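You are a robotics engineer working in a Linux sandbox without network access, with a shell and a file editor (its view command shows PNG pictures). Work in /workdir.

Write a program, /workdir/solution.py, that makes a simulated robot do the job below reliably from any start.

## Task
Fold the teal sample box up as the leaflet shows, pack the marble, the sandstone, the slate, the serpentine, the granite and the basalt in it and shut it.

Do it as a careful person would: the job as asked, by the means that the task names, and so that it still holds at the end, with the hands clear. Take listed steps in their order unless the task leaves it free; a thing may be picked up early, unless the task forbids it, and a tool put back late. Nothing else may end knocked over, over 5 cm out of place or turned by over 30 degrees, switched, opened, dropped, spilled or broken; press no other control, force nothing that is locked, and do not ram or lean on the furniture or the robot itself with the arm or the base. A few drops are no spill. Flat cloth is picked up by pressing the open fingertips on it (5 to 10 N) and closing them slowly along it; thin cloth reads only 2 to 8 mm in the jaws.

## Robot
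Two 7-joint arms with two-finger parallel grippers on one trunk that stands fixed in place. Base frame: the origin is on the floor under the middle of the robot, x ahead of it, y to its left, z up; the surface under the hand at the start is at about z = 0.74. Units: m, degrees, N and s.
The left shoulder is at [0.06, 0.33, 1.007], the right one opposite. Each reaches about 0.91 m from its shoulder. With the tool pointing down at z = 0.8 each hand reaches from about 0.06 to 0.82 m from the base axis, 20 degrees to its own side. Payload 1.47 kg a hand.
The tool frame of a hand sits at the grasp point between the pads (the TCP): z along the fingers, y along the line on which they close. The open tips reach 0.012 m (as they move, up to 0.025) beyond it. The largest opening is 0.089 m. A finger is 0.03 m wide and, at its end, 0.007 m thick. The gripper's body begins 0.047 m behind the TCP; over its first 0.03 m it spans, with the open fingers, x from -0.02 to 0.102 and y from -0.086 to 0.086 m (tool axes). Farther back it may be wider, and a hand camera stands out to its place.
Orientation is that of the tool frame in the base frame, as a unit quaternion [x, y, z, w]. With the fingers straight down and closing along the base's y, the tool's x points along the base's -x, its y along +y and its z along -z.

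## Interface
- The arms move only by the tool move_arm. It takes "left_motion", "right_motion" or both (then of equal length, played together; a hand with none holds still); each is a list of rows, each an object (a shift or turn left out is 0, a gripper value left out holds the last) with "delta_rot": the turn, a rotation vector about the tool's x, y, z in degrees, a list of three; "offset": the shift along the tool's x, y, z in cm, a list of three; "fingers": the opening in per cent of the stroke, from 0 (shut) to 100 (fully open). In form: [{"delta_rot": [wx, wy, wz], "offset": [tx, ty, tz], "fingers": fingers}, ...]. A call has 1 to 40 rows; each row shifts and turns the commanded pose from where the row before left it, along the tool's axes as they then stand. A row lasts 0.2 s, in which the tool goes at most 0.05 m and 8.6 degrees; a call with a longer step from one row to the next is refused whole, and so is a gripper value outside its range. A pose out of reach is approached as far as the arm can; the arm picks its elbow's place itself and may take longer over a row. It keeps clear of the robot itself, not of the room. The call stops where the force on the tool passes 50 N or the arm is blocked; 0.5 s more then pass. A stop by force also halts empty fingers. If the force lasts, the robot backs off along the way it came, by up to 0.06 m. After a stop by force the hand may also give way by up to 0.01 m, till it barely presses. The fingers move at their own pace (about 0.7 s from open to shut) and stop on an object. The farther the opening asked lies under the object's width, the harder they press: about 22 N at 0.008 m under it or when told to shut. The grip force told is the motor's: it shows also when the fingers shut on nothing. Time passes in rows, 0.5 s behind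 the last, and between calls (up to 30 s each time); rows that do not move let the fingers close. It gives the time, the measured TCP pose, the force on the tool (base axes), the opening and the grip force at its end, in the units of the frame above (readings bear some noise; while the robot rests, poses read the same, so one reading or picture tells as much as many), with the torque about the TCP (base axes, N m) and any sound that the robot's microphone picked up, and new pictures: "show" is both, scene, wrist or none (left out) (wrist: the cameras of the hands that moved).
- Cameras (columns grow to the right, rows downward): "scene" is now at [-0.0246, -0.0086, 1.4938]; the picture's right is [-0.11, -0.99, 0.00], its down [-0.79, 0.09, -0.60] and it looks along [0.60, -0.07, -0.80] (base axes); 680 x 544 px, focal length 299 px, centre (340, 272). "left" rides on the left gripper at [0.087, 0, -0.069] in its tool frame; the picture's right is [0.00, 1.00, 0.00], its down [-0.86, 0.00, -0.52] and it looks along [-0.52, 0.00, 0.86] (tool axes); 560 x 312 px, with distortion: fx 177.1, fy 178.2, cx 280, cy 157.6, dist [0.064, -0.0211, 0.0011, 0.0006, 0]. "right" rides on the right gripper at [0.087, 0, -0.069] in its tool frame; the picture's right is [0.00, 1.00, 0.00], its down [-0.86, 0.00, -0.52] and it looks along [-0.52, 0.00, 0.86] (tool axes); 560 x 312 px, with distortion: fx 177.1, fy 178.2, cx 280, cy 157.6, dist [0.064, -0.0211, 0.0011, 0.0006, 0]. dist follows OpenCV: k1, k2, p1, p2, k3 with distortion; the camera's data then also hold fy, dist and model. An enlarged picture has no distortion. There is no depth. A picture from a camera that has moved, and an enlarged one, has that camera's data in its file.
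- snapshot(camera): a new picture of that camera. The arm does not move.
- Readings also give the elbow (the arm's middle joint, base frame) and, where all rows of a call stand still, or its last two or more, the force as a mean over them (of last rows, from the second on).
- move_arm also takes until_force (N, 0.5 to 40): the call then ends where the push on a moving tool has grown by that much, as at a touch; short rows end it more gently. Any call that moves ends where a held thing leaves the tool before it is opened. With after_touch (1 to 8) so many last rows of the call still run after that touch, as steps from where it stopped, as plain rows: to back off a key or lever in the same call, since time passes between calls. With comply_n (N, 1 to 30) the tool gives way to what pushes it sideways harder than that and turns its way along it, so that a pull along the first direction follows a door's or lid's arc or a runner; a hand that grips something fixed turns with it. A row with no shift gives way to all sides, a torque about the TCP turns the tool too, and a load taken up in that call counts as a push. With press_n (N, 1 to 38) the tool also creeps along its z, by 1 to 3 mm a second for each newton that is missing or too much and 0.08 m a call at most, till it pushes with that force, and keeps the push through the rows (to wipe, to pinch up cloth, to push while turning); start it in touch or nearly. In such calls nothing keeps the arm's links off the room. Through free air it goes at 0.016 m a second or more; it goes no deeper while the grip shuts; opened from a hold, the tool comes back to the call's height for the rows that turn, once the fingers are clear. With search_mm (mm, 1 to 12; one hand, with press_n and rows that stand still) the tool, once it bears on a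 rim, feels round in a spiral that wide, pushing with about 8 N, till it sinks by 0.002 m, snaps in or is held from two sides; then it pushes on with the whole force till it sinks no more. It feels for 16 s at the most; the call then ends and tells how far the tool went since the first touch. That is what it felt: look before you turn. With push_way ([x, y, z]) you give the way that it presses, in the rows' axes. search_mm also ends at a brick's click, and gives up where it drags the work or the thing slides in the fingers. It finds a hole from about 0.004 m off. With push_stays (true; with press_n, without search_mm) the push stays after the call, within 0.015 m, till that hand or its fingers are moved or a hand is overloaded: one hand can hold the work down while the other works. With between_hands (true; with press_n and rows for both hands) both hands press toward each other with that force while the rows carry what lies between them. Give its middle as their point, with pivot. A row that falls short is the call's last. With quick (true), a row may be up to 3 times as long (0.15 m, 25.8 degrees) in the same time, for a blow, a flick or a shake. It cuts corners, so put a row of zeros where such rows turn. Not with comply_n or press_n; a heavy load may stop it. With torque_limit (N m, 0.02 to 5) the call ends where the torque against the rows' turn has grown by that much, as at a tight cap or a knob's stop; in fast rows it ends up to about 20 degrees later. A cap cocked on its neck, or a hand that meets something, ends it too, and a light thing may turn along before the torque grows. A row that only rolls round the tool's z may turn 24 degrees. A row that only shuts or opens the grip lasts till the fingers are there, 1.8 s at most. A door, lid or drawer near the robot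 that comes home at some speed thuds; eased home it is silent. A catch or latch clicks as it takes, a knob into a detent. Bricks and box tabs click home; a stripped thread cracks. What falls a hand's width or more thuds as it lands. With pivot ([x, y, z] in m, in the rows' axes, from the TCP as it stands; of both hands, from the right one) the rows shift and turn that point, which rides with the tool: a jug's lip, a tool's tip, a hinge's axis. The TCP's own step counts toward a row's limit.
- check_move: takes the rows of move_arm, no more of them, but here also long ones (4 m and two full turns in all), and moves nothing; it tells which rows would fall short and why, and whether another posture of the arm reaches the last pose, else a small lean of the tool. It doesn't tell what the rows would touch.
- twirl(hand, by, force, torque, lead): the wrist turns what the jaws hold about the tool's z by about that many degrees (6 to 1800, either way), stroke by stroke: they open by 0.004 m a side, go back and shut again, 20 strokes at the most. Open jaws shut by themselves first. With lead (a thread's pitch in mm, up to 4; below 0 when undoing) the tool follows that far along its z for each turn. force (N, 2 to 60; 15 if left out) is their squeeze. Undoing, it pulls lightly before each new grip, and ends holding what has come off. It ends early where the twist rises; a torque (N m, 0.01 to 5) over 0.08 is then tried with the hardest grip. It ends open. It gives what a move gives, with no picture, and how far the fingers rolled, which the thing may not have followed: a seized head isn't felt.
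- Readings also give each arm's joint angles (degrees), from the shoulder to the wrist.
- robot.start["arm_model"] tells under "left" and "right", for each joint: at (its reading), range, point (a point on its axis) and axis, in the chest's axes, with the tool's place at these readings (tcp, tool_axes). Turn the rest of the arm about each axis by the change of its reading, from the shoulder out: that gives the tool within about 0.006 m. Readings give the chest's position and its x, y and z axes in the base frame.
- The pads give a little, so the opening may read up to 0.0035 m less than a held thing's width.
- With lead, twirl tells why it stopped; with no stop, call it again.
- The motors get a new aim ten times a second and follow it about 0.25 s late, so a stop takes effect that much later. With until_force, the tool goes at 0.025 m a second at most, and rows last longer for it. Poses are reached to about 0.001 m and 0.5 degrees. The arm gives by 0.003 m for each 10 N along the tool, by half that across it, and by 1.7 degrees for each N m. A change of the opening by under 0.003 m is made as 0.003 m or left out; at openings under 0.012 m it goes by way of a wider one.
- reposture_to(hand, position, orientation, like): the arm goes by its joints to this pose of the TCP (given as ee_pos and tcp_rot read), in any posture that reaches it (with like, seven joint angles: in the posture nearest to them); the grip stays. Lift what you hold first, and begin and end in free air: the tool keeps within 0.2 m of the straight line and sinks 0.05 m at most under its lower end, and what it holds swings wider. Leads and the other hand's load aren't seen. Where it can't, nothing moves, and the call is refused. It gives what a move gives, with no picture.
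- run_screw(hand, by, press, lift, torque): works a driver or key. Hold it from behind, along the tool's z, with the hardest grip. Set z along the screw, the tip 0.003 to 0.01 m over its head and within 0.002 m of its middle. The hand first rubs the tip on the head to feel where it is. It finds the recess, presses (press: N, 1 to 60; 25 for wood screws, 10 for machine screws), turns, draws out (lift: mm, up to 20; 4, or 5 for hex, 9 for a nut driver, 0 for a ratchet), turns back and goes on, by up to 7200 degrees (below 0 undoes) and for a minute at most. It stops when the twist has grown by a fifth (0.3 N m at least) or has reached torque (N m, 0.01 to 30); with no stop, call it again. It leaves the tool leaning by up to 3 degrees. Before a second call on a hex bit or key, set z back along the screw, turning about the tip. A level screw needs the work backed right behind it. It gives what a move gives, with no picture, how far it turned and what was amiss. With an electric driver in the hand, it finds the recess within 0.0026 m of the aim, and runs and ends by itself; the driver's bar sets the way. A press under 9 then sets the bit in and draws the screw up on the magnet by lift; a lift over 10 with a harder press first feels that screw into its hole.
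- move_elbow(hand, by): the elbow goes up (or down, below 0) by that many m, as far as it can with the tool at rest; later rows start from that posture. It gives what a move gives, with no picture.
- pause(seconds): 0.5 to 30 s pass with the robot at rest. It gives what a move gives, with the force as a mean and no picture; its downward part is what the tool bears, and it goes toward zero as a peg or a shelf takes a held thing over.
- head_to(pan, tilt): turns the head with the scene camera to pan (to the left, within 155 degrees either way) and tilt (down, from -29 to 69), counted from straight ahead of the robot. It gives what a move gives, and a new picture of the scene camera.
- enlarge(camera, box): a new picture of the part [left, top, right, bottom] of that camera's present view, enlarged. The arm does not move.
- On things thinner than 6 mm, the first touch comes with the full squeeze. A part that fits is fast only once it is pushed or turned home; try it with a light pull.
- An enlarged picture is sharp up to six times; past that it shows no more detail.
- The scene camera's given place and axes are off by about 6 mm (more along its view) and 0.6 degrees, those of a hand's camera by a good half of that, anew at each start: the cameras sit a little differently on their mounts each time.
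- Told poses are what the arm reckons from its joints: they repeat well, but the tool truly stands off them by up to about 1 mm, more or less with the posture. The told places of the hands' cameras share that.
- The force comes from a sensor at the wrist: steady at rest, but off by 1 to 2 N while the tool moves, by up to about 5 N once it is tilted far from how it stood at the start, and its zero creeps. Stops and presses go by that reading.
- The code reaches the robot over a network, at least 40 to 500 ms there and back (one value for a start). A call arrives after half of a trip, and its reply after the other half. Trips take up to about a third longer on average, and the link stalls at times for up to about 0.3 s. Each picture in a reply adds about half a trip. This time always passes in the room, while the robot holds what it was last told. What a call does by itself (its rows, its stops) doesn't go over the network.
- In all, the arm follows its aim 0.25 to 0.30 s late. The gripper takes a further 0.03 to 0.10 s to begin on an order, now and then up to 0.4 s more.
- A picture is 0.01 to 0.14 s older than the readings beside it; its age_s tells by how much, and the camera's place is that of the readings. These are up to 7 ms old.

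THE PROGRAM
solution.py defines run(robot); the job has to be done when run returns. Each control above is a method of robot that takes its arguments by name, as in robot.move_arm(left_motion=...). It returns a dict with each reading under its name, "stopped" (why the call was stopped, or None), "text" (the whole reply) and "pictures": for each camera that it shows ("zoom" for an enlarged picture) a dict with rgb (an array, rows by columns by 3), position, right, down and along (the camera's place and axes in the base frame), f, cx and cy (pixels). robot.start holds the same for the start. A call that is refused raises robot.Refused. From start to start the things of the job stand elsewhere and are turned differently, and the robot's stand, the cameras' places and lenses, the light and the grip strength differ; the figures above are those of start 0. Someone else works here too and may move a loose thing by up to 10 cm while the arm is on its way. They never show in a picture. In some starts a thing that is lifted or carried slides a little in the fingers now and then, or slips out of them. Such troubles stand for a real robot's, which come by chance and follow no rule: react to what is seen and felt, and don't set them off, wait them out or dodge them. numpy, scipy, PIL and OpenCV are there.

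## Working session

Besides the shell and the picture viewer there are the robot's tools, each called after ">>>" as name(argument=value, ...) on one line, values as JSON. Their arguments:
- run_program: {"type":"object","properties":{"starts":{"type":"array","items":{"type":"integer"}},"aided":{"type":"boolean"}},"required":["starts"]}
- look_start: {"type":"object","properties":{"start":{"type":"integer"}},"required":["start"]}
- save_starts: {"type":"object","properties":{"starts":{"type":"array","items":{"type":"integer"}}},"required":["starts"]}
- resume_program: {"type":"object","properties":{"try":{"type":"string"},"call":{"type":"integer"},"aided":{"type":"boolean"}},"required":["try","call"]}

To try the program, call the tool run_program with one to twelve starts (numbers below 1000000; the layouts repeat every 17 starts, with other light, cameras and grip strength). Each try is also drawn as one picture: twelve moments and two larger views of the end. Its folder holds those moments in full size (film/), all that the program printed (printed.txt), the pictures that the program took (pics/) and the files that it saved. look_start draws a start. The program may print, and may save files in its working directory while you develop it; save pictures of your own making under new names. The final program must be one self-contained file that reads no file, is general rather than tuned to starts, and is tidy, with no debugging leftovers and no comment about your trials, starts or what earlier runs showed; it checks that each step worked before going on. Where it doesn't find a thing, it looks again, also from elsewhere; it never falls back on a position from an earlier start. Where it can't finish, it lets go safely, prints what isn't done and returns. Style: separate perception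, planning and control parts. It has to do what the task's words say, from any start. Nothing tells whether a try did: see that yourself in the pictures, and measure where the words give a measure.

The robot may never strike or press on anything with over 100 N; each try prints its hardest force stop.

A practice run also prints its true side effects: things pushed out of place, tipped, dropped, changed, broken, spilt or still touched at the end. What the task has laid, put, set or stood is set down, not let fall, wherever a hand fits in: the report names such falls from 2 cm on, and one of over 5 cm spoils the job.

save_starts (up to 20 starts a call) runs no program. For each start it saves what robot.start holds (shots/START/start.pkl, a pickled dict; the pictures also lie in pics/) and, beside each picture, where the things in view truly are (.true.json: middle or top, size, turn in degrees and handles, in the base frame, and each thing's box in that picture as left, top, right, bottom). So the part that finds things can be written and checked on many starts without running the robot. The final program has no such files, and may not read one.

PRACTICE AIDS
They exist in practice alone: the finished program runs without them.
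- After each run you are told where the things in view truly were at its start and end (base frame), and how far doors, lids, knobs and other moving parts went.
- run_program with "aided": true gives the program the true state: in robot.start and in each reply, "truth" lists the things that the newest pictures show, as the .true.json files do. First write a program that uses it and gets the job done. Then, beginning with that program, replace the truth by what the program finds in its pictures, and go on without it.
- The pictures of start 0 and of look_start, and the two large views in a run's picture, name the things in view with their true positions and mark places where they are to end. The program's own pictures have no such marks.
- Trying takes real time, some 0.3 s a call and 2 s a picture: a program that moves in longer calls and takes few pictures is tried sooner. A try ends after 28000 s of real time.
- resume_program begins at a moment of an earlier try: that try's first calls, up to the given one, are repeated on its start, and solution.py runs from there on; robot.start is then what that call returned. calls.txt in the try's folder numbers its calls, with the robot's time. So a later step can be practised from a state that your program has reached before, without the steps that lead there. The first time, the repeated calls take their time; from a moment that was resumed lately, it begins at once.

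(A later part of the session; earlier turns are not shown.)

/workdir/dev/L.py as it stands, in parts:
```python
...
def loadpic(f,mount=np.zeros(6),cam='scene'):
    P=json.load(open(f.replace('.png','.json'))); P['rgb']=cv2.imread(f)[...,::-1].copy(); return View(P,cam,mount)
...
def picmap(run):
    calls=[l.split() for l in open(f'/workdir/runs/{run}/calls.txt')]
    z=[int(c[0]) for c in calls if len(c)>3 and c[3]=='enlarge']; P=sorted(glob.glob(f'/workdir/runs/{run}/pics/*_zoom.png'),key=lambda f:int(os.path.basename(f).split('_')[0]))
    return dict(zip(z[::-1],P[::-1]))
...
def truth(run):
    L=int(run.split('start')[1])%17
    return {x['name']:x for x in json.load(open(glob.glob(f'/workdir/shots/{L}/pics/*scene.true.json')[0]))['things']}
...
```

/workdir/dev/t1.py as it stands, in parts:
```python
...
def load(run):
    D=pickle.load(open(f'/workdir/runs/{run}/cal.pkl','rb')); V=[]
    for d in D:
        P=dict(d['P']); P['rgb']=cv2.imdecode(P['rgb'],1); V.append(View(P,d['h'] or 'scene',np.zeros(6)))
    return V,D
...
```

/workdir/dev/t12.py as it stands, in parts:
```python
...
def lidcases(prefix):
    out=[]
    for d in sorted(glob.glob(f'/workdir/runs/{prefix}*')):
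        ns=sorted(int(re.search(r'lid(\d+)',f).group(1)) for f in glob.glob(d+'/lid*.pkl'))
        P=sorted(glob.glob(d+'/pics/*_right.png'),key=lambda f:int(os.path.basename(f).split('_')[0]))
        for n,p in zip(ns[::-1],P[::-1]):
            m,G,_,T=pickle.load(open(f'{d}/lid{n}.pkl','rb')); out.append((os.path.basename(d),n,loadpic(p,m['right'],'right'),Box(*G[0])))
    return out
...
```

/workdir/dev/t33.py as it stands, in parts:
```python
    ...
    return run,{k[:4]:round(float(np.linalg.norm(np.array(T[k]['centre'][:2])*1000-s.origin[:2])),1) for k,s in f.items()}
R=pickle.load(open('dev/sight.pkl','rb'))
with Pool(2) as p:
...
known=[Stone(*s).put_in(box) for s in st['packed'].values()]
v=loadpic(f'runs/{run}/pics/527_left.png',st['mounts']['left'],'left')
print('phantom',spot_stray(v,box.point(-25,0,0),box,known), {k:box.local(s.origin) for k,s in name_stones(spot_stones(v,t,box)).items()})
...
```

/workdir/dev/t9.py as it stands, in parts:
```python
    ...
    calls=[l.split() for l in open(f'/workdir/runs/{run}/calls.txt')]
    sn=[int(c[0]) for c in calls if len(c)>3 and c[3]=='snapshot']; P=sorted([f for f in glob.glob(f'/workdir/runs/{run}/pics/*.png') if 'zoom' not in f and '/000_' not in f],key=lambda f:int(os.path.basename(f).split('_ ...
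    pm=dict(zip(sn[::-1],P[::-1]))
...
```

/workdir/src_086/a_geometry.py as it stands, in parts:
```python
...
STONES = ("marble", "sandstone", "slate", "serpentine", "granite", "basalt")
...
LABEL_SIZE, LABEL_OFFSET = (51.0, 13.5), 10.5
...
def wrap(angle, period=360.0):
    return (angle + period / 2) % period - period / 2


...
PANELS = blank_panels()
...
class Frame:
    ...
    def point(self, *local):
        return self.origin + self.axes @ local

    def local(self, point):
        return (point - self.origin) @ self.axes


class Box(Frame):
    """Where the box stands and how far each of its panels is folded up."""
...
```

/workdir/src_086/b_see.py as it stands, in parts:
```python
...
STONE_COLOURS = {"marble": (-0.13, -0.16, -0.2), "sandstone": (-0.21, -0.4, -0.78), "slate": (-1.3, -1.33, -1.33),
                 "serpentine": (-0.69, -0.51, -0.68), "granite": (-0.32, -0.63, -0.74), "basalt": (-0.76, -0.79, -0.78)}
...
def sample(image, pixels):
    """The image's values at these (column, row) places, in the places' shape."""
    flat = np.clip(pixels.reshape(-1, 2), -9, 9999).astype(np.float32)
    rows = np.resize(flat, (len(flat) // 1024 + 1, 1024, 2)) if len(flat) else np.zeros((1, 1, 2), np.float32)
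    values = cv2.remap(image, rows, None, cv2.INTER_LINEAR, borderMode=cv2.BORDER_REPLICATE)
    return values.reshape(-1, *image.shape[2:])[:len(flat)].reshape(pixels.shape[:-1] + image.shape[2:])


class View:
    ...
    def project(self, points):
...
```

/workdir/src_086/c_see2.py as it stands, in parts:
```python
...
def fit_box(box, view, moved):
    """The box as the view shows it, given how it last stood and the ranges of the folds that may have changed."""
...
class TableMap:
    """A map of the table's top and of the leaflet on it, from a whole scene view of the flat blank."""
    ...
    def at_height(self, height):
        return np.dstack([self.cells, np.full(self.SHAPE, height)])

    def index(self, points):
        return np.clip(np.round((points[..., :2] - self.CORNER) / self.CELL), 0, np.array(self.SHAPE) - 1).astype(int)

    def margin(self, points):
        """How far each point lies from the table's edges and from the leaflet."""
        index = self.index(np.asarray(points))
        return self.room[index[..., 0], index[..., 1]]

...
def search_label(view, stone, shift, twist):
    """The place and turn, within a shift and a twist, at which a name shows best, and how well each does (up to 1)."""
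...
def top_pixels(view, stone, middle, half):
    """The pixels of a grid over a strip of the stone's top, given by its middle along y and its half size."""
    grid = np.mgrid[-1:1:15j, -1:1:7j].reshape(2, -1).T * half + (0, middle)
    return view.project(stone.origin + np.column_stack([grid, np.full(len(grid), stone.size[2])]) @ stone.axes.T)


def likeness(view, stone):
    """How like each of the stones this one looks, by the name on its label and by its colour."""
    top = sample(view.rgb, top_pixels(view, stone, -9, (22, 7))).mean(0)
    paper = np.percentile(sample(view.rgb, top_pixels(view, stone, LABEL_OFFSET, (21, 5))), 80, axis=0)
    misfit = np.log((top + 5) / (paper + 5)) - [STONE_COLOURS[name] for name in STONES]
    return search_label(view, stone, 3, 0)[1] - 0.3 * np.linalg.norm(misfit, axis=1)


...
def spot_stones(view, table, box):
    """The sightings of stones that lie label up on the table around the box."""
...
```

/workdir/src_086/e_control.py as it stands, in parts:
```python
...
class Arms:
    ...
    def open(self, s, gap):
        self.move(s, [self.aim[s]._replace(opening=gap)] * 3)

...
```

```bash
cd /workdir && cat > dev/verify.py <<'E'
import sys,glob,os,cv2,numpy as np
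tiles=[]
for r in sorted(glob.glob('runs/'+sys.argv[1]+'_*')):
    P=sorted(glob.glob(r+'/pics/*.png'),key=lambda f:int(os.path.basename(f).split('_')[0]))
    hands=[i for i,f in enumerate(P) if f.endswith(('left.png','right.png'))]
    z=[f for f in P if f.endswith('zoom.png')]
    # last hand picture that is followed by a long run of zooms = last stone check
    k=[i for i,j in zip(hands,hands[1:]) if j-i>12][-1]
    packed=[f for f in P[k+1:] if f.endswith('zoom.png')][0]
    a,b,c=cv2.imread(packed),cv2.imread(z[-1]),cv2.imread(P[hands[-1]])
    h,w=a.shape[:2]; crop=lambda im:cv2.resize(im[h//8:h*7//8,w//8:w*7//8],(200,160),interpolation=cv2.INTER_AREA)
    t=np.hstack([crop(a),crop(b),cv2.resize(c[:,100:460],(185,160),interpolation=cv2.INTER_AREA)])
    cv2.putText(t,r.split('start')[1],(3,14),0,0.5,(0,0,255),2); tiles.append(t)
while len(tiles)%2: tiles.append(tiles[0]*0)
cv2.imwrite('v/verify.png',np.vstack([np.hstack(tiles[i:i+2]) for i in range(0,len(tiles),2)]))
E
python3 dev/verify.py 087; cat runs/087_*/printed.txt | wc -c
```

```text
0
```

View /workdir/v/verify.png

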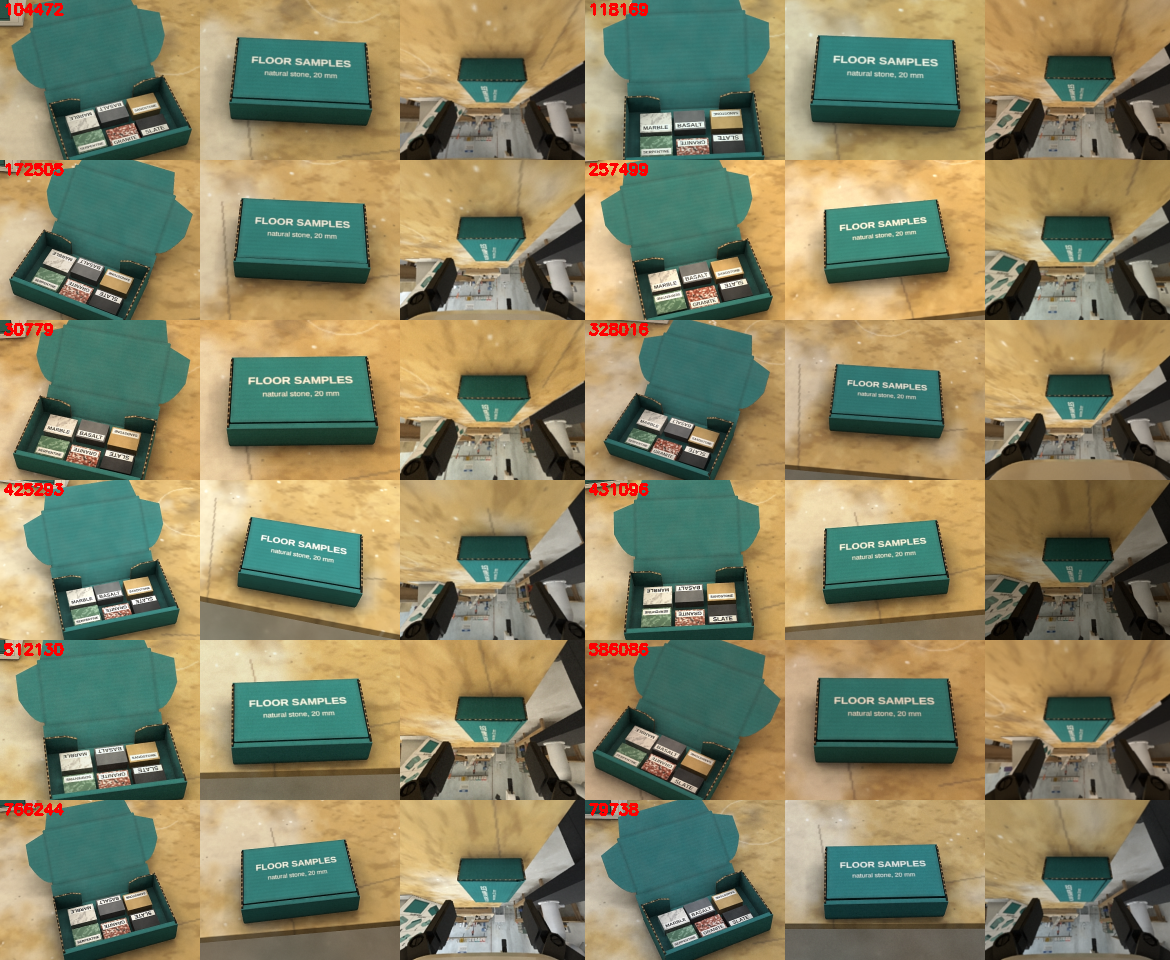

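>>> run_program(starts=[972548,313442,849334,812343,71705,242692,555612,572749])

```text
start 972548: the program ran to its end; ended at 1121 s after 470 calls; force stops 0; side effects: none; picture: runs/088_start972548/film.png
truly, at the start (base frame, m): teal sample box middle [0.587, 0.067, 0.741], turned -115.0 degrees; marble middle [0.441, 0.396, 0.75], turned -144.0 degrees; teal sample box inside top [0.589, 0.066, 0.743], turned -115.0 degrees; sandstone middle [0.627, -0.17, 0.75], turned 90.0 degrees; slate middle [0.746, -0.181, 0.75], turned 57.0 degrees; serpentine middle [0.668, 0.345, 0.75], turned 31.0 degrees; granite middle [0.557, 0.351, 0.75], turned 158.0 degrees; basalt middle [0.516, -0.247, 0.75], turned 128.0 degrees; teal sample box right front ear middle [0.445, -0.018, 0.741], turned to -0.0 degrees (shut 90.0, open 0.0); teal sample box right side middle [0.529, -0.057, 0.741], turned to 0.0 degrees (shut 90.0, open 0.0); teal sample box inner wall middle [0.452, 0.131, 0.741], turned to -0.0 degrees (shut 90.0, open 0.0); teal sample box wall top middle [0.478, 0.118, 0.741], turned to -0.0 degrees (shut 90.0, open 0.0); teal sample box left front ear middle [0.562, 0.23, 0.741], turned to -0.0 degrees (shut 90.0, open 0.0); teal sample box front wall middle [0.504, 0.106, 0.741], turned to -0.0 degrees (shut 90.0, open 0.0); teal sample box right back ear middle [0.612, -0.096, 0.741], turned to 0.0 degrees (shut 90.0, open 0.0); teal sample box left side middle [0.646, 0.191, 0.741], turned to 0.0 degrees (shut 90.0, open 0.0)
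truly, at the end (base frame, m): teal sample box middle [0.474, -0.03, 0.741], turned -90.0 degrees; marble middle [0.499, 0.029, 0.753], turned -90.0 degrees; teal sample box inside top [0.475, -0.03, 0.743], turned -90.0 degrees; sandstone middle [0.502, -0.091, 0.753], turned 90.0 degrees; slate middle [0.454, -0.091, 0.753], turned 90.0 degrees; serpentine middle [0.452, 0.032, 0.753], turned 90.0 degrees; granite middle [0.446, -0.03, 0.753], turned -90.0 degrees; teal sample box right lid wing middle [0.476, -0.138, 0.775], turned to 87.9 degrees (shut 90.0, open 0.0); teal sample box right side middle [0.474, -0.142, 0.767], turned to 89.5 degrees (shut 90.0, open 0.0)
truly, parts that move: teal sample box right front ear turns from 90 (shut) to 0 (open) degrees: -0 at the start, -38.4 to 159.9 on the way, 89.6 at the end; teal sample box right side turns from 90 (shut) to 0 (open) degrees: 0 at the start, 0 to 149.3 on the way, 89.5 at the end; teal sample box inner wall turns from 90 (shut) to 0 (open) degrees: -0 at the start, -0 to 108.5 on the way, 91.1 at the end; teal sample box wall top turns from 90 (shut) to 0 (open) degrees: -0 at the start, -0 to 98.9 on the way, 88.1 at the end; teal sample box left front ear turns from 90 (shut) to 0 (open) degrees: -0 at the start, -32 to 159.6 on the way, 89.6 at the end; teal sample box front wall turns from 90 (shut) to 0 (open) degrees: -0 at the start, -0 to 90.8 on the way, 89.4 at the end; teal sample box right back ear turns from 90 (shut) to 0 (open) degrees: 0 at the start, -38.3 to 161.5 on the way, 92 at the end; teal sample box left side turns from 90 (shut) to 0 (open) degrees: 0 at the start, 0 to 147.8 on the way, 90.1 at the end

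start 313442: the program ran to its end; ended at 810 s after 430 calls; force stops 0; side effects: none; picture: runs/088_start313442/film.png
truly, at the start (base frame, m): teal sample box middle [0.515, 0.058, 0.741], turned -84.0 degrees; marble middle [0.424, 0.327, 0.75], turned -15.0 degrees; teal sample box inside top [0.517, 0.058, 0.743], turned -84.0 degrees; sandstone middle [0.824, -0.178, 0.75], turned 90.0 degrees; slate middle [0.532, -0.204, 0.75], turned 9.0 degrees; serpentine middle [0.628, 0.412, 0.75], turned 5.0 degrees; granite middle [0.547, 0.361, 0.75], turned 32.0 degrees; basalt middle [0.639, -0.15, 0.75], turned -177.0 degrees; teal sample box right front ear middle [0.436, -0.088, 0.741], turned to -0.0 degrees (shut 90.0, open 0.0); teal sample box right side middle [0.528, -0.079, 0.741], turned to 0.0 degrees (shut 90.0, open 0.0); teal sample box front wall middle [0.423, 0.049, 0.741], turned to -0.0 degrees (shut 90.0, open 0.0); teal sample box wall top middle [0.394, 0.046, 0.741], turned to -0.0 degrees (shut 90.0, open 0.0); teal sample box right back ear middle [0.62, -0.07, 0.741], turned to 0.0 degrees (shut 90.0, open 0.0); teal sample box inner wall middle [0.366, 0.043, 0.741], turned to -0.0 degrees (shut 90.0, open 0.0); teal sample box left front ear middle [0.41, 0.185, 0.741], turned to -0.0 degrees (shut 90.0, open 0.0); teal sample box left side middle [0.502, 0.194, 0.741], turned to 0.0 degrees (shut 90.0, open 0.0)
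truly, at the end (base frame, m): teal sample box middle [0.46, 0.053, 0.741], turned -84.0 degrees; marble middle [0.481, 0.116, 0.753], turned -85.0 degrees; teal sample box inside top [0.462, 0.053, 0.743], turned -84.0 degrees; sandstone middle [0.491, -0.004, 0.753], turned 96.0 degrees; slate middle [0.443, -0.01, 0.753], turned -85.0 degrees; serpentine middle [0.433, 0.112, 0.753], turned -85.0 degrees; granite middle [0.432, 0.049, 0.753], turned -85.0 degrees; basalt middle [0.49, 0.054, 0.753], turned -85.0 degrees; teal sample box left side middle [0.449, 0.164, 0.767], turned to 89.5 degrees (shut 90.0, open 0.0); teal sample box left lid wing middle [0.607, 0.194, 0.81], turned to 0.4 degrees (shut 90.0, open 0.0); teal sample box left back ear middle [0.515, 0.142, 0.767], turned to 89.8 degrees (shut 90.0, open 0.0)
truly, parts that move: teal sample box right front ear turns from 90 (shut) to 0 (open) degrees: -0 at the start, -27.9 to 160.7 on the way, 89.6 at the end; teal sample box right side turns from 90 (shut) to 0 (open) degrees: 0 at the start, 0 to 146.8 on the way, 90.2 at the end; teal sample box front wall turns from 90 (shut) to 0 (open) degrees: -0 at the start, -0 to 90.8 on the way, 89.4 at the end; teal sample box wall top turns from 90 (shut) to 0 (open) degrees: -0 at the start, -0 to 98.3 on the way, 87.7 at the end; teal sample box right back ear turns from 90 (shut) to 0 (open) degrees: 0 at the start, -27.9 to 160.4 on the way, 90 at the end; teal sample box inner wall turns from 90 (shut) to 0 (open) degrees: -0 at the start, -0 to 108.5 on the way, 91.5 at the end; teal sample box left front ear turns from 90 (shut) to 0 (open) degrees: -0 at the start, -36.6 to 160.4 on the way, 89.6 at the end; teal sample box left side turns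 from 90 (shut) to 0 (open) degrees: 0 at the start, 0 to 148.9 on the way, 89.5 at the end
While packing the serpentine: there is no free place on the table
While packing the serpentine: there is no free place on the table
While packing the serpentine: there is no free place on the table
While packing the serpentine: there is no free place on the table
While packing the serpentine: there is no free place on the table
Not done: packing the serpentine (5 tries failed). Not packed: serpentine. The box is not shut.

start 849334: the program ran to its end; ended at 1006 s after 463 calls; force stops 0; side effects: none; picture: runs/088_start849334/film.png
truly, at the start (base frame, m): teal sample box middle [0.48, -0.045, 0.741], turned -81.0 degrees; marble middle [0.491, 0.333, 0.75], turned 82.0 degrees; teal sample box inside top [0.482, -0.045, 0.743], turned -81.0 degrees; sandstone middle [0.416, -0.307, 0.75], turned 111.0 degrees; slate middle [0.633, -0.259, 0.75], turned -29.0 degrees; serpentine middle [0.558, 0.216, 0.75], turned -15.0 degrees; granite middle [0.412, 0.203, 0.75], turned -13.0 degrees; basalt middle [0.333, -0.255, 0.75], turned 124.0 degrees; teal sample box left side middle [0.459, 0.091, 0.741], turned to 0.0 degrees (shut 90.0, open 0.0); teal sample box right front ear middle [0.41, -0.195, 0.741], turned to -0.0 degrees (shut 90.0, open 0.0); teal sample box left front ear middle [0.367, 0.076, 0.741], turned to -0.0 degrees (shut 90.0, open 0.0); teal sample box right side middle [0.502, -0.18, 0.741], turned to 0.0 degrees (shut 90.0, open 0.0); teal sample box left back ear middle [0.549, 0.105, 0.741], turned to 0.0 degrees (shut 90.0, open 0.0); teal sample box front wall middle [0.389, -0.059, 0.741], turned to -0.0 degrees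 (shut 90.0, open 0.0); teal sample box wall top middle [0.361, -0.064, 0.741], turned to -0.0 degrees (shut 90.0, open 0.0); teal sample box inner wall middle [0.333, -0.068, 0.741], turned to -0.0 degrees (shut 90.0, open 0.0)
truly, at the end (base frame, m): teal sample box middle [0.473, -0.03, 0.741], turned -91.0 degrees; marble middle [0.502, 0.03, 0.753], turned 89.0 degrees; teal sample box inside top [0.475, -0.03, 0.743], turned -91.0 degrees; sandstone middle [0.499, -0.09, 0.753], turned 90.0 degrees; slate middle [0.452, -0.09, 0.753], turned -91.0 degrees; serpentine middle [0.453, 0.031, 0.753], turned -91.0 degrees; granite middle [0.448, -0.031, 0.753], turned -91.0 degrees; basalt middle [0.504, -0.032, 0.753], turned 89.0 degrees; teal sample box right side middle [0.472, -0.141, 0.767], turned to 89.7 degrees (shut 90.0, open 0.0); teal sample box right lid wing middle [0.474, -0.137, 0.773], turned to 87.9 degrees (shut 90.0, open 0.0); teal sample box right front ear middle [0.409, -0.111, 0.767], turned to 89.6 degrees (shut 90.0, open 0.0)
truly, parts that move: teal sample box left side turns from 90 (shut) to 0 (open) degrees: 0 at the start, 0 to 148.8 on the way, 89.9 at the end; teal sample box right front ear turns from 90 (shut) to 0 (open) degrees: -0 at the start, -32.4 to 162.2 on the way, 89.6 at the end; teal sample box left front ear turns from 90 (shut) to 0 (open) degrees: -0 at the start, -36.5 to 161.8 on the way, 89.6 at the end; teal sample box right side turns from 90 (shut) to 0 (open) degrees: 0 at the start, 0 to 147.9 on the way, 89.7 at the end; teal sample box left back ear turns from 90 (shut) to 0 (open) degrees: 0 at the start, -36.4 to 161.8 on the way, 89.6 at the end; teal sample box front wall turns from 90 (shut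) to 0 (open) degrees: -0 at the start, -0 to 91.1 on the way, 89.4 at the end; teal sample box wall top turns from 90 (shut) to 0 (open) degrees: -0 at the start, -0 to 97.1 on the way, 88.7 at the end; teal sample box inner wall turns from 90 (shut) to 0 (open) degrees: -0 at the start, -0 to 108.1 on the way, 90.5 at the end

start 812343: the program ran to its end; ended at 1121 s after 449 calls; force stops 0; side effects: none; picture: runs/088_start812343/film.png
truly, at the start (base frame, m): teal sample box middle [0.576, -0.007, 0.741], turned -116.0 degrees; marble middle [0.542, 0.341, 0.75], turned 28.0 degrees; teal sample box inside top [0.578, -0.008, 0.743], turned -116.0 degrees; sandstone middle [0.652, -0.303, 0.75], turned -174.0 degrees; slate middle [0.427, -0.223, 0.75], turned 45.0 degrees; serpentine middle [0.543, 0.263, 0.75], turned 18.0 degrees; granite middle [0.422, 0.408, 0.75], turned 118.0 degrees; basalt middle [0.542, -0.236, 0.75], turned 44.0 degrees; teal sample box right front ear middle [0.433, -0.09, 0.741], turned to -0.0 degrees (shut 90.0, open 0.0); teal sample box right side middle [0.516, -0.13, 0.741], turned to 0.0 degrees (shut 90.0, open 0.0); teal sample box right back ear middle [0.599, -0.17, 0.741], turned to 0.0 degrees (shut 90.0, open 0.0); teal sample box front wall middle [0.494, 0.034, 0.741], turned to -0.0 degrees (shut 90.0, open 0.0); teal sample box wall top middle [0.468, 0.046, 0.741], turned to -0.0 degrees (shut 90.0, open 0.0); teal sample box inner wall middle [0.442, 0.059, 0.741], turned to -0.0 degrees (shut 90.0, open 0.0); teal sample box back wall middle [0.659, -0.047, 0.741], turned to -0.0 degrees (shut 90.0, open 0.0); teal sample box left front ear middle [0.553, 0.157, 0.741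], turned to -0.0 degrees (shut 90.0, open 0.0)
truly, at the end (base frame, m): teal sample box middle [0.469, -0.031, 0.741], turned -90.0 degrees; marble middle [0.498, 0.031, 0.753], turned 90.0 degrees; teal sample box inside top [0.471, -0.031, 0.743], turned -90.0 degrees; sandstone middle [0.498, -0.09, 0.753], turned -91.0 degrees; slate middle [0.45, -0.091, 0.753], turned 90.0 degrees; serpentine middle [0.45, 0.032, 0.753], turned 90.0 degrees; granite middle [0.449, -0.028, 0.753], turned -90.0 degrees; teal sample box right lid wing middle [0.471, -0.138, 0.774], turned to 87.9 degrees (shut 90.0, open 0.0); teal sample box right side middle [0.469, -0.142, 0.767], turned to 89.5 degrees (shut 90.0, open 0.0)
truly, parts that move: teal sample box right front ear turns from 90 (shut) to 0 (open) degrees: -0 at the start, -30 to 163.3 on the way, 89.6 at the end; teal sample box right side turns from 90 (shut) to 0 (open) degrees: 0 at the start, 0 to 147.3 on the way, 89.5 at the end; teal sample box right back ear turns from 90 (shut) to 0 (open) degrees: 0 at the start, -29.9 to 161.4 on the way, 89.7 at the end; teal sample box front wall turns from 90 (shut) to 0 (open) degrees: -0 at the start, -0 to 91.1 on the way, 89.4 at the end; teal sample box wall top turns from 90 (shut) to 0 (open) degrees: -0 at the start, -0 to 97.5 on the way, 86.9 at the end; teal sample box inner wall turns from 90 (shut) to 0 (open) degrees: -0 at the start, -0 to 108.7 on the way, 92.3 at the end; teal sample box back wall turns from 90 (shut) to 0 (open) degrees: -0 at the start, -1.2 to 90.1 on the way, 90.1 at the end; teal sample box left front ear turns from 90 (shut) to 0 (open) degrees: -0 at the start, -27.8 to 162.1 on the way, 89.6 at the end

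start 71705: the program ran to its end; ended at 922 s after 449 calls; force stops 0; side effects: none; picture: runs/088_start71705/film.png
truly, at the start (base frame, m): teal sample box middle [0.442, -0.01, 0.741], turned -90.0 degrees; marble middle [0.394, 0.269, 0.75], turned 0.0 degrees; teal sample box inside top [0.444, -0.01, 0.743], turned -90.0 degrees; sandstone middle [0.713, -0.221, 0.75], turned -168.0 degrees; slate middle [0.626, -0.343, 0.75], turned -116.0 degrees; serpentine middle [0.66, 0.198, 0.75], turned -76.0 degrees; granite middle [0.51, 0.231, 0.75], turned -142.0 degrees; basalt middle [0.519, -0.364, 0.75], turned -151.0 degrees; teal sample box left side middle [0.441, 0.127, 0.741], turned to 0.0 degrees (shut 90.0, open 0.0); teal sample box left back ear middle [0.533, 0.127, 0.741], turned to 0.0 degrees (shut 90.0, open 0.0); teal sample box left front ear middle [0.349, 0.126, 0.741], turned to -0.0 degrees (shut 90.0, open 0.0); teal sample box back wall middle [0.534, -0.01, 0.741], turned to -0.0 degrees (shut 90.0, open 0.0); teal sample box front wall middle [0.35, -0.011, 0.741], turned to -0.0 degrees (shut 90.0, open 0.0); teal sample box left lid wing middle [0.624, 0.117, 0.741], turned to 0.0 degrees (shut 90.0, open 0.0); teal sample box wall top middle [0.321, -0.011, 0.741], turned to -0.0 degrees (shut 90.0, open 0.0); teal sample box inner wall middle [0.292, -0.011, 0.741], turned to -0.0 degrees (shut 90.0, open 0.0)
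truly, at the end (base frame, m): teal sample box middle [0.47, -0.03, 0.741], turned -90.0 degrees; marble middle [0.498, 0.032, 0.753], turned -91.0 degrees; teal sample box inside top [0.472, -0.03, 0.743], turned -90.0 degrees; sandstone middle [0.497, -0.091, 0.753], turned -90.0 degrees; slate middle [0.448, -0.09, 0.753], turned -90.0 degrees; serpentine middle [0.451, 0.031, 0.753], turned -90.0 degrees; granite middle [0.441, -0.029, 0.753], turned 90.0 degrees; teal sample box right side middle [0.469, -0.141, 0.767], turned to 89.9 degrees (shut 90.0, open 0.0); teal sample box right lid wing middle [0.472, -0.137, 0.774], turned to 88.0 degrees (shut 90.0, open 0.0); teal sample box right front ear middle [0.406, -0.111, 0.767], turned to 89.6 degrees (shut 90.0, open 0.0)
truly, parts that move: teal sample box left side turns from 90 (shut) to 0 (open) degrees: 0 at the start, 0 to 148.7 on the way, 89.8 at the end; teal sample box left back ear turns from 90 (shut) to 0 (open) degrees: 0 at the start, -36 to 161.8 on the way, 89.5 at the end; teal sample box left front ear turns from 90 (shut) to 0 (open) degrees: -0 at the start, -36 to 162.2 on the way, 89.6 at the end; teal sample box back wall turns from 90 (shut) to 0 (open) degrees: -0 at the start, -1.2 to 89.1 on the way, 88.7 at the end; teal sample box front wall turns from 90 (shut) to 0 (open) degrees: -0 at the start, -0 to 90.8 on the way, 89.4 at the end; teal sample box left lid wing turns from 90 (shut) to 0 (open) degrees: 0 at the start, 0 to 99.5 on the way, 87.9 at the end; teal sample box wall top turns from 90 (shut) to 0 (open) degrees: -0 at the start, -0 to 98.8 on the way, 89 at the end; teal sample box inner wall turns from 90 (shut) to 0 (open) degrees: -0 at the start, -0 to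 108.1 on the way, 90.2 at the end

start 242692: the program ran to its end; ended at 980 s after 464 calls; force stops 0; side effects: none; picture: runs/088_start242692/film.png
truly, at the start (base frame, m): teal sample box middle [0.529, -0.088, 0.741], turned -84.0 degrees; marble middle [0.521, 0.16, 0.75], turned -40.0 degrees; teal sample box inside top [0.531, -0.088, 0.743], turned -84.0 degrees; sandstone middle [0.584, -0.371, 0.75], turned -15.0 degrees; slate middle [0.697, -0.277, 0.75], turned 101.0 degrees; serpentine middle [0.545, 0.295, 0.75], turned 49.0 degrees; granite middle [0.441, 0.14, 0.75], turned 69.0 degrees; basalt middle [0.435, -0.288, 0.75], turned -105.0 degrees; teal sample box left front ear middle [0.422, 0.038, 0.741], turned to -0.0 degrees (shut 90.0, open 0.0); teal sample box left side middle [0.514, 0.048, 0.741], turned to 0.0 degrees (shut 90.0, open 0.0); teal sample box left back ear middle [0.605, 0.059, 0.741], turned to 0.0 degrees (shut 90.0, open 0.0); teal sample box right front ear middle [0.453, -0.234, 0.741], turned to -0.0 degrees (shut 90.0, open 0.0); teal sample box front wall middle [0.438, -0.098, 0.741], turned to -0.0 degrees (shut 90.0, open 0.0); teal sample box wall top middle [0.409, -0.102, 0.741], turned to -0.0 degrees (shut 90.0, open 0.0); teal sample box inner wall middle [0.381, -0.105, 0.741], turned to -0.0 degrees (shut 90.0, open 0.0); teal sample box right side middle [0.545, -0.224, 0.741], turned to 0.0 degrees (shut 90.0, open 0.0)
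truly, at the end (base frame, m): teal sample box middle [0.471, -0.028, 0.741], turned -91.0 degrees; marble middle [0.501, 0.033, 0.753], turned -91.0 degrees; teal sample box inside top [0.473, -0.028, 0.743], turned -91.0 degrees; sandstone middle [0.498, -0.09, 0.753], turned -91.0 degrees; slate middle [0.448, -0.088, 0.753], turned 89.0 degrees; serpentine middle [0.453, 0.034, 0.753], turned 89.0 degrees; granite middle [0.445, -0.026, 0.753], turned -92.0 degrees; teal sample box right lid wing middle [0.471, -0.135, 0.774], turned to 88.0 degrees (shut 90.0, open 0.0); teal sample box right side middle [0.468, -0.139, 0.767], turned to 89.9 degrees (shut 90.0, open 0.0); teal sample box right front ear middle [0.406, -0.108, 0.767], turned to 89.6 degrees (shut 90.0, open 0.0)
truly, parts that move: teal sample box left front ear turns from 90 (shut) to 0 (open) degrees: -0 at the start, -37.3 to 160.8 on the way, 89.6 at the end; teal sample box left side turns from 90 (shut) to 0 (open) degrees: 0 at the start, 0 to 149.1 on the way, 89.5 at the end; teal sample box left back ear turns from 90 (shut) to 0 (open) degrees: 0 at the start, -37.3 to 160.5 on the way, 89.6 at the end; teal sample box right front ear turns from 90 (shut) to 0 (open) degrees: -0 at the start, -28.2 to 160.3 on the way, 89.6 at the end; teal sample box front wall turns from 90 (shut) to 0 (open) degrees: -0 at the start, -0 to 91 on the way, 89.4 at the end; teal sample box wall top turns from 90 (shut) to 0 (open) degrees: -0 at the start, -0 to 97.5 on the way, 88.2 at the end; teal sample box inner wall turns from 90 (shut) to 0 (open) degrees: -0 at the start, -0 to 108.8 on the way, 91 at the end; teal sample box right side turns from 90 (shut) to 0 (open) degrees: 0 at the start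, 0 to 146.9 on the way, 89.9 at the end

start 555612: the program ran to its end; ended at 917 s after 449 calls; force stops 0; side effects: none; picture: runs/088_start555612/film.png
truly, at the start (base frame, m): teal sample box middle [0.528, 0.156, 0.741], turned -108.0 degrees; marble middle [0.73, 0.339, 0.75], turned 42.0 degrees; teal sample box inside top [0.529, 0.155, 0.743], turned -108.0 degrees; sandstone middle [0.412, -0.112, 0.75], turned -125.0 degrees; slate middle [0.501, -0.122, 0.75], turned 127.0 degrees; serpentine middle [0.468, 0.378, 0.75], turned -156.0 degrees; granite middle [0.627, 0.448, 0.75], turned -120.0 degrees; basalt middle [0.624, -0.232, 0.75], turned 41.0 degrees; teal sample box left front ear middle [0.481, 0.314, 0.741], turned to -0.0 degrees (shut 90.0, open 0.0); teal sample box right side middle [0.486, 0.025, 0.741], turned to 0.0 degrees (shut 90.0, open 0.0); teal sample box inner wall middle [0.385, 0.201, 0.741], turned to -0.0 degrees (shut 90.0, open 0.0); teal sample box wall top middle [0.412, 0.193, 0.741], turned to -0.0 degrees (shut 90.0, open 0.0); teal sample box front wall middle [0.44, 0.184, 0.741], turned to -0.0 degrees (shut 90.0, open 0.0); teal sample box right back ear middle [0.574, -0.003, 0.741], turned to 0.0 degrees (shut 90.0, open 0.0); teal sample box left side middle [0.569, 0.286, 0.741], turned to 0.0 degrees (shut 90.0, open 0.0); teal sample box right front ear middle [0.398, 0.053, 0.741], turned to -0.0 degrees (shut 90.0, open 0.0)
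truly, at the end (base frame, m): teal sample box middle [0.47, -0.03, 0.741], turned -90.0 degrees; marble middle [0.5, 0.031, 0.753], turned -90.0 degrees; teal sample box inside top [0.471, -0.03, 0.743], turned -90.0 degrees; sandstone middle [0.5, -0.089, 0.753], turned -90.0 degrees; slate middle [0.449, -0.091, 0.753], turned 90.0 degrees; serpentine middle [0.447, 0.031, 0.753], turned -90.0 degrees; granite middle [0.443, -0.03, 0.753], turned -90.0 degrees; teal sample box right side middle [0.47, -0.141, 0.767], turned to 89.8 degrees (shut 90.0, open 0.0); teal sample box right lid wing middle [0.472, -0.138, 0.773], turned to 87.9 degrees (shut 90.0, open 0.0)
truly, parts that move: teal sample box left front ear turns from 90 (shut) to 0 (open) degrees: -0 at the start, -27.9 to 159.2 on the way, 89.6 at the end; teal sample box right side turns from 90 (shut) to 0 (open) degrees: 0 at the start, 0 to 149.9 on the way, 89.8 at the end; teal sample box inner wall turns from 90 (shut) to 0 (open) degrees: -0 at the start, -0 to 108.6 on the way, 92.3 at the end; teal sample box wall top turns from 90 (shut) to 0 (open) degrees: -0 at the start, -0 to 97.4 on the way, 86.9 at the end; teal sample box front wall turns from 90 (shut) to 0 (open) degrees: -0 at the start, -0 to 90.9 on the way, 89.4 at the end; teal sample box right back ear turns from 90 (shut) to 0 (open) degrees: 0 at the start, -40.9 to 161.7 on the way, 90.6 at the end; teal sample box left side turns from 90 (shut) to 0 (open) degrees: 0 at the start, 0 to 146.8 on the way, 89.9 at the end; teal sample box right front ear turns from 90 (shut) to 0 (open) degrees: -0 at the start, -40.9 to 161.6 on the way, 89.6 at the end

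start 572749: the program ran to its end; ended at 996 s after 450 calls; force stops 0; side effects: none; picture: runs/088_start572749/film.png
truly, at the start (base frame, m): teal sample box middle [0.507, 0.028, 0.741], turned -85.0 degrees; marble middle [0.475, 0.372, 0.75], turned -152.0 degrees; teal sample box inside top [0.508, 0.028, 0.743], turned -85.0 degrees; sandstone middle [0.598, -0.197, 0.75], turned 48.0 degrees; slate middle [0.421, -0.238, 0.75], turned -178.0 degrees; serpentine middle [0.575, 0.303, 0.75], turned -68.0 degrees; granite middle [0.406, 0.227, 0.75], turned -142.0 degrees; basalt middle [0.37, -0.323, 0.75], turned 112.0 degrees; teal sample box right side middle [0.52, -0.109, 0.741], turned to 0.0 degrees (shut 90.0, open 0.0); teal sample box right front ear middle [0.427, -0.117, 0.741], turned to -0.0 degrees (shut 90.0, open 0.0); teal sample box left front ear middle [0.402, 0.156, 0.741], turned to -0.0 degrees (shut 90.0, open 0.0); teal sample box left side middle [0.494, 0.165, 0.741], turned to 0.0 degrees (shut 90.0, open 0.0); teal sample box right back ear middle [0.611, -0.1, 0.741], turned to 0.0 degrees (shut 90.0, open 0.0); teal sample box left back ear middle [0.585, 0.173, 0.741], turned to 0.0 degrees (shut 90.0, open 0.0); teal sample box front wall middle [0.415, 0.019, 0.741], turned to -0.0 degrees (shut 90.0, open 0.0); teal sample box wall top middle [0.386, 0.017, 0.741], turned to -0.0 degrees (shut 90.0, open 0.0)
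truly, at the end (base frame, m): teal sample box middle [0.471, -0.029, 0.741], turned -90.0 degrees; marble middle [0.5, 0.032, 0.753], turned -90.0 degrees; teal sample box inside top [0.472, -0.029, 0.743], turned -90.0 degrees; sandstone middle [0.498, -0.089, 0.753], turned 90.0 degrees; slate middle [0.45, -0.09, 0.753], turned 90.0 degrees; serpentine middle [0.451, 0.032, 0.753], turned -89.0 degrees; granite middle [0.444, -0.028, 0.753], turned 90.0 degrees; teal sample box right side middle [0.471, -0.141, 0.767], turned to 89.3 degrees (shut 90.0, open 0.0); teal sample box right lid wing middle [0.473, -0.137, 0.774], turned to 87.8 degrees (shut 90.0, open 0.0); teal sample box right front ear middle [0.408, -0.112, 0.767], turned to 89.6 degrees (shut 90.0, open 0.0)
truly, parts that move: teal sample box right side turns from 90 (shut) to 0 (open) degrees: 0 at the start, 0 to 147.9 on the way, 89.3 at the end; teal sample box right front ear turns from 90 (shut) to 0 (open) degrees: -0 at the start, -32.2 to 162.6 on the way, 89.6 at the end; teal sample box left front ear turns from 90 (shut) to 0 (open) degrees: -0 at the start, -36.7 to 163 on the way, 89.6 at the end; teal sample box left side turns from 90 (shut) to 0 (open) degrees: 0 at the start, 0 to 148.9 on the way, 89.8 at the end; teal sample box right back ear turns from 90 (shut) to 0 (open) degrees: 0 at the start, -32.2 to 162.3 on the way, 90 at the end; teal sample box left back ear turns from 90 (shut) to 0 (open) degrees: 0 at the start, -36.6 to 161.3 on the way, 90 at the end; teal sample box front wall turns from 90 (shut) to 0 (open) degrees: -0 at the start, -0 to 90.9 on the way, 89.4 at the end; teal sample box wall top turns from 90 (shut) to 0 (open) degrees: -0 at the start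, -0 to 98.7 on the way, 88.6 at the end
```

```bash
cd /workdir; cat > dev/t34.py <<'E'
exec(open('dev/L.py').read())
run='088_start313442'
P=sorted(glob.glob(f'runs/{run}/pics/*.png'),key=lambda f:int(os.path.basename(f).split('_')[0]))
print(' '.join(os.path.basename(f)[:-4] for f in P[-45:]))
sc=[f for f in P if f.endswith('scene.png')]
v=loadpic(sc[2]); box=Box((515,58,740),6)
t=TableMap(v,box)
box=Box((460,53,740),6,{n:90 for n in PANELS if 'side' in n or 'ear' in n or n in('front wall','wall top','inner wall')}|{'back wall':38})
for f in P[-22:]:
    if f.endswith('zoom.png'):
        v=loadpic(f)
        for s in spot_stones(v,t,box):
            print(os.path.basename(f),s.stone.origin.round(),round(s.stone.yaw),round(s.score,2),(s.likeness+min(s.score,.8)/2).round(2),search_label(v,s.stone,3,0)[1].max().round(2),v.project(s.stone.origin).round(),t.margin(s.stone.origin))
E
python3 dev/t34.py
```

```text
430_zoom 431_zoom 432_zoom 433_zoom 434_zoom 435_zoom 436_zoom 437_zoom 438_zoom 439_zoom 440_zoom 441_zoom 442_zoom 443_zoom 444_zoom 445_zoom 446_zoom 447_zoom 448_zoom 449_zoom 450_zoom 451_zoom 452_zoom 453_zoom 454_zoom 455_zoom 456_zoom 457_zoom 458_zoom 459_zoom 460_zoom 462_zoom 463_zoom 464_zoom 465_zoom 466_zoom 467_zoom 468_zoom 469_zoom 470_zoom 471_zoom 472_zoom 473_zoom 474_zoom 475_zoom
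454_zoom.png [1043.   67.  740.] 87 0.46 [ 0.67  0.74 -0.11  0.74  0.52  0.28] 0.78 [524. 139.] 175.81398
460_zoom.png [579. 718. 740.] -77 0.51 [ 0.34  0.22 -0.05  0.17  0.17  0.04] 0.26 [ 95. 109.] 200.0
465_zoom.png [577. 717. 740.] -73 0.5 [ 0.29  0.22 -0.01  0.2   0.21  0.07] 0.27 [106. 330.] 196.0
470_zoom.png [1043.   67.  740.] 87 0.46 [ 0.66  0.73 -0.12  0.74  0.51  0.27] 0.78 [524. 139.] 175.81398
471_zoom.png [579. 718. 740.] -77 0.52 [ 0.35  0.22 -0.06  0.17  0.17  0.04] 0.26 [ 95. 109.] 200.0
475_zoom.png [576. 716. 740.] -74 0.49 [ 0.29  0.23 -0.01  0.2   0.22  0.07] 0.27 [106. 330.] 196.0
```

```bash
cd /workdir && cat >> dev/t34.py <<'E'
a=cv2.imread(f'runs/{run}/pics/454_zoom.png'); cv2.circle(a,(524,139),40,(0,0,255),2)
v=loadpic(sc[2]); b=cv2.imread(sc[2])
for m,c in (((t.room>0),(0,0,255)),(t.leaflet>0,(255,0,0))):
    m=m.astype(np.uint8); e=m>cv2.erode(m,np.ones((3,3),np.uint8))
    for p in v.project(t.at_height(740)[e]): cv2.circle(b,tuple(p.astype(int)),0,c,1)
cv2.imwrite('v/m.png',np.hstack([a[:400],b[:400]]))
E
python3 dev/t34.py >/dev/null
```

```text
(no output)
```

View /workdir/v/m.png

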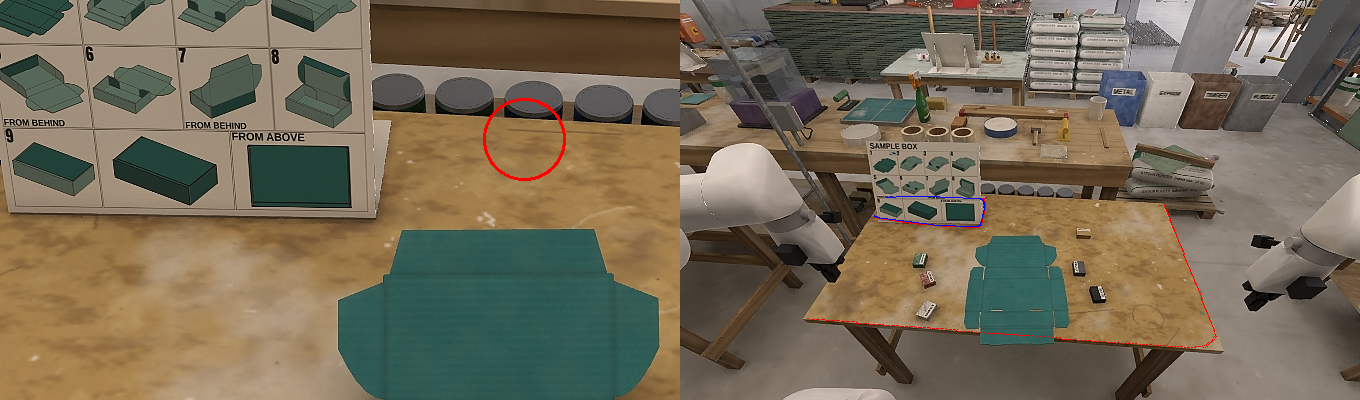

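```bash
cd /workdir && cat > dev/t35.py <<'E'
exec(open('dev/L.py').read())
from multiprocessing import Pool
UPB={n:90 for n in PANELS if 'side' in n or 'ear' in n or n in('front wall','wall top','inner wall')}|{'back wall':38}
def one(run):
    cv2.setNumThreads(1); rng=np.random.default_rng(1)
    P=sorted(glob.glob(f'runs/{run}/pics/*.png'),key=lambda f:int(os.path.basename(f).split('_')[0]))
    hands=[i for i,f in enumerate(P) if f.endswith(('left.png','right.png'))]
    k=[i for i,j in zip(hands,hands[1:]) if j-i>12]; k=k[-1] if k else hands[-1]
    z=[f for f in P[k+1:] if f.endswith('zoom.png')]
    T=truth(run)['teal sample box']; box=Box((T['centre'][0]*1000,T['centre'][1]*1000,740),wrap(T['yaw']+90,180))
    sc=[f for f in P if f.endswith('scene.png')]
    t=TableMap(loadpic(sc[2]),box)
    v=loadpic(z[0]); b=fit_box(Box(box.point(-50,0,0),box.yaw,UPB),v,{})
    out=[]
    for f in z[1:10]:
        for rep in range(2):
            v=loadpic(f,rng.normal(size=6)*[3,3,5,.2,.2,.2]*rep)
            for s in spot_stones(v,t,b):
                paper=np.percentile(sample(v.rgb, top_pixels(v, s.stone, LABEL_OFFSET, (21, 5))), 80, axis=0)
                out.append((run[4:],f[-12:-9],s.stone.origin[:2].round(),s.score,s.likeness.max(),np.ptp(np.log(paper+5)),np.all(np.abs(b.local(s.stone.origin)[:2])<(70,115))))
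    return out
with Pool(2) as p: R=sum(p.map(one,[os.path.basename(d) for d in sorted(glob.glob('runs/08[678]_*'))]),[])
pickle.dump(R,open('dev/false.pkl','wb'))
print(len(R),sum(r[-1] for r in R))
for r in sorted(R,key=lambda r:-(r[3]+r[4]))[:14]: print(r[0],r[1],r[2],'score %.2f like %.2f tint %.2f'%r[3:6],r[6])
print('by score');
for r in sorted(R,key=lambda r:-r[3])[:5]: print(r[0],r[1],r[2],'score %.2f like %.2f tint %.2f'%r[3:6],r[6])
S=pickle.load(open('dev/sight.pkl','rb')); REF=np.array([STONE_COLOURS[n] for n in STONES]); tr=[]
for run,ss in S.items():
    for k,o,y,sc,c,p,L in ss:
        if k: tr.append((sc,(L-.3*np.linalg.norm(c-p-REF,axis=1))[STONES.index(k)],np.ptp(p)))
tr=np.array(tr); print('true',len(tr),np.percentile(tr,[0,0.5,2,50,100],axis=0), np.sort(np.minimum(tr[:,0],.8)+tr[:,1])[:8])
E
time python3 dev/t35.py
```

```text
159 11
start313442 075 [ 537. -210.] score 1.09 like 0.79 tint 0.11 False
start313442 036 [ 537. -210.] score 1.09 like 0.79 tint 0.11 False
start313442 036 [ 549. -220.] score 1.05 like 0.77 tint 0.11 False
start313442 073 [ 646. -155.] score 0.98 like 0.84 tint 0.12 False
start313442 035 [645. 414.] score 0.97 like 0.84 tint 0.13 False
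start313442 109 [ 646. -156.] score 0.97 like 0.84 tint 0.12 False
start313442 034 [ 646. -155.] score 0.97 like 0.83 tint 0.12 False
start313442 073 [ 650. -153.] score 0.94 like 0.84 tint 0.12 False
start313442 075 [ 649. -149.] score 0.95 like 0.83 tint 0.11 False
start313442 109 [ 646. -151.] score 0.94 like 0.83 tint 0.12 False
start313442 034 [ 644. -153.] score 0.94 like 0.83 tint 0.12 False
start313442 074 [644. 417.] score 0.91 like 0.85 tint 0.12 False
start313442 035 [644. 417.] score 0.91 like 0.85 tint 0.13 False
start313442 075 [ 541. -204.] score 1.01 like 0.74 tint 0.11 False
by score
start313442 075 [ 537. -210.] score 1.09 like 0.79 tint 0.11 False
start313442 036 [ 537. -210.] score 1.09 like 0.79 tint 0.11 False
start313442 036 [ 549. -220.] score 1.05 like 0.77 tint 0.11 False
start313442 075 [ 541. -204.] score 1.01 like 0.74 tint 0.11 False
start313442 073 [ 646. -155.] score 0.98 like 0.84 tint 0.12 False
true 450 [[0.66 0.53 0.  ]
 [0.69 0.6  0.  ]
 [0.73 0.67 0.  ]
 [0.88 0.8  0.04]
 [1.11 0.89 0.2 ]] [1.26 1.35 1.35 1.35 1.41 1.43 1.45 1.45]
real	3m35.654s
user	6m55.722s
sys	0m4.138s
```

```bash
cd /workdir && python3 - <<'E'
import pickle,numpy as np
R=[r for r in pickle.load(open('dev/false.pkl','rb')) if r[0]!='start313442']
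print(len(R),sum(r[-1] for r in R))
f=lambda r:print(r[0],r[1],r[2],'score %.2f like %.2f tint %.2f'%r[3:6],r[6])
for r in sorted([r for r in R if not r[-1]],key=lambda r:-(r[3]+r[4]))[:12]: f(r)
print('by score')
for r in sorted([r for r in R if not r[-1]],key=lambda r:-r[3])[:4]: f(r)
print('in box')
for r in [r for r in R if r[-1]][:11]: f(r)
E
```

```text
110 11
start972548 431 [559. 705.] score 0.56 like 0.17 tint 0.29 False
start172505 448 [552. 696.] score 0.57 like 0.16 tint 0.26 False
start257499 412 [ 560. -717.] score 0.55 like 0.15 tint 0.27 False
start766244 401 [1036.  162.] score 0.46 like 0.23 tint 0.08 False
start257499 409 [ 561. -716.] score 0.55 like 0.13 tint 0.26 False
start555612 408 [571. 690.] score 0.52 like 0.15 tint 0.69 False
start172505 444 [555. 698.] score 0.53 like 0.13 tint 0.26 False
start5053 423 [1067.  346.] score 0.53 like 0.13 tint 0.15 False
start172505 444 [552. 696.] score 0.54 like 0.13 tint 0.26 False
start972548 436 [554. 703.] score 0.58 like 0.08 tint 0.20 False
start242692 422 [ 541. -712.] score 0.53 like 0.11 tint 0.22 False
start328016 411 [519. 685.] score 0.50 like 0.14 tint 0.21 False
by score
start425293 424 [571. 708.] score 0.60 like 0.01 tint 0.12 False
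start425293 424 [574. 711.] score 0.60 like 0.02 tint 0.12 False
start972548 431 [554. 699.] score 0.58 like 0.04 tint 0.23 False
start425293 428 [571. 708.] score 0.58 like 0.01 tint 0.13 False
in box
start1039 410 [409. 120.] score 0.47 like -0.04 tint 0.21 True
start5011 456 [418. 142.] score 0.47 like 0.08 tint 0.15 True
start5029 405 [ 367. -156.] score 0.52 like -0.03 tint 0.12 True
start5031 407 [458.  93.] score 0.50 like -0.12 tint 0.08 True
start5048 409 [468.  85.] score 0.48 like 0.14 tint 0.24 True
start118169 410 [491. 126.] score 0.45 like 0.09 tint 0.19 True
start766244 406 [ 465. -136.] score 0.47 like 0.19 tint 0.51 True
start242692 423 [391. -14.] score 0.48 like 0.14 tint 0.07 True
start242692 423 [440.  -9.] score 0.51 like -0.33 tint 0.14 True
start572749 409 [493. 151.] score 0.45 like -0.03 tint 0.29 True
start849334 423 [450.  55.] score 0.46 like 0.13 tint 0.08 True
```

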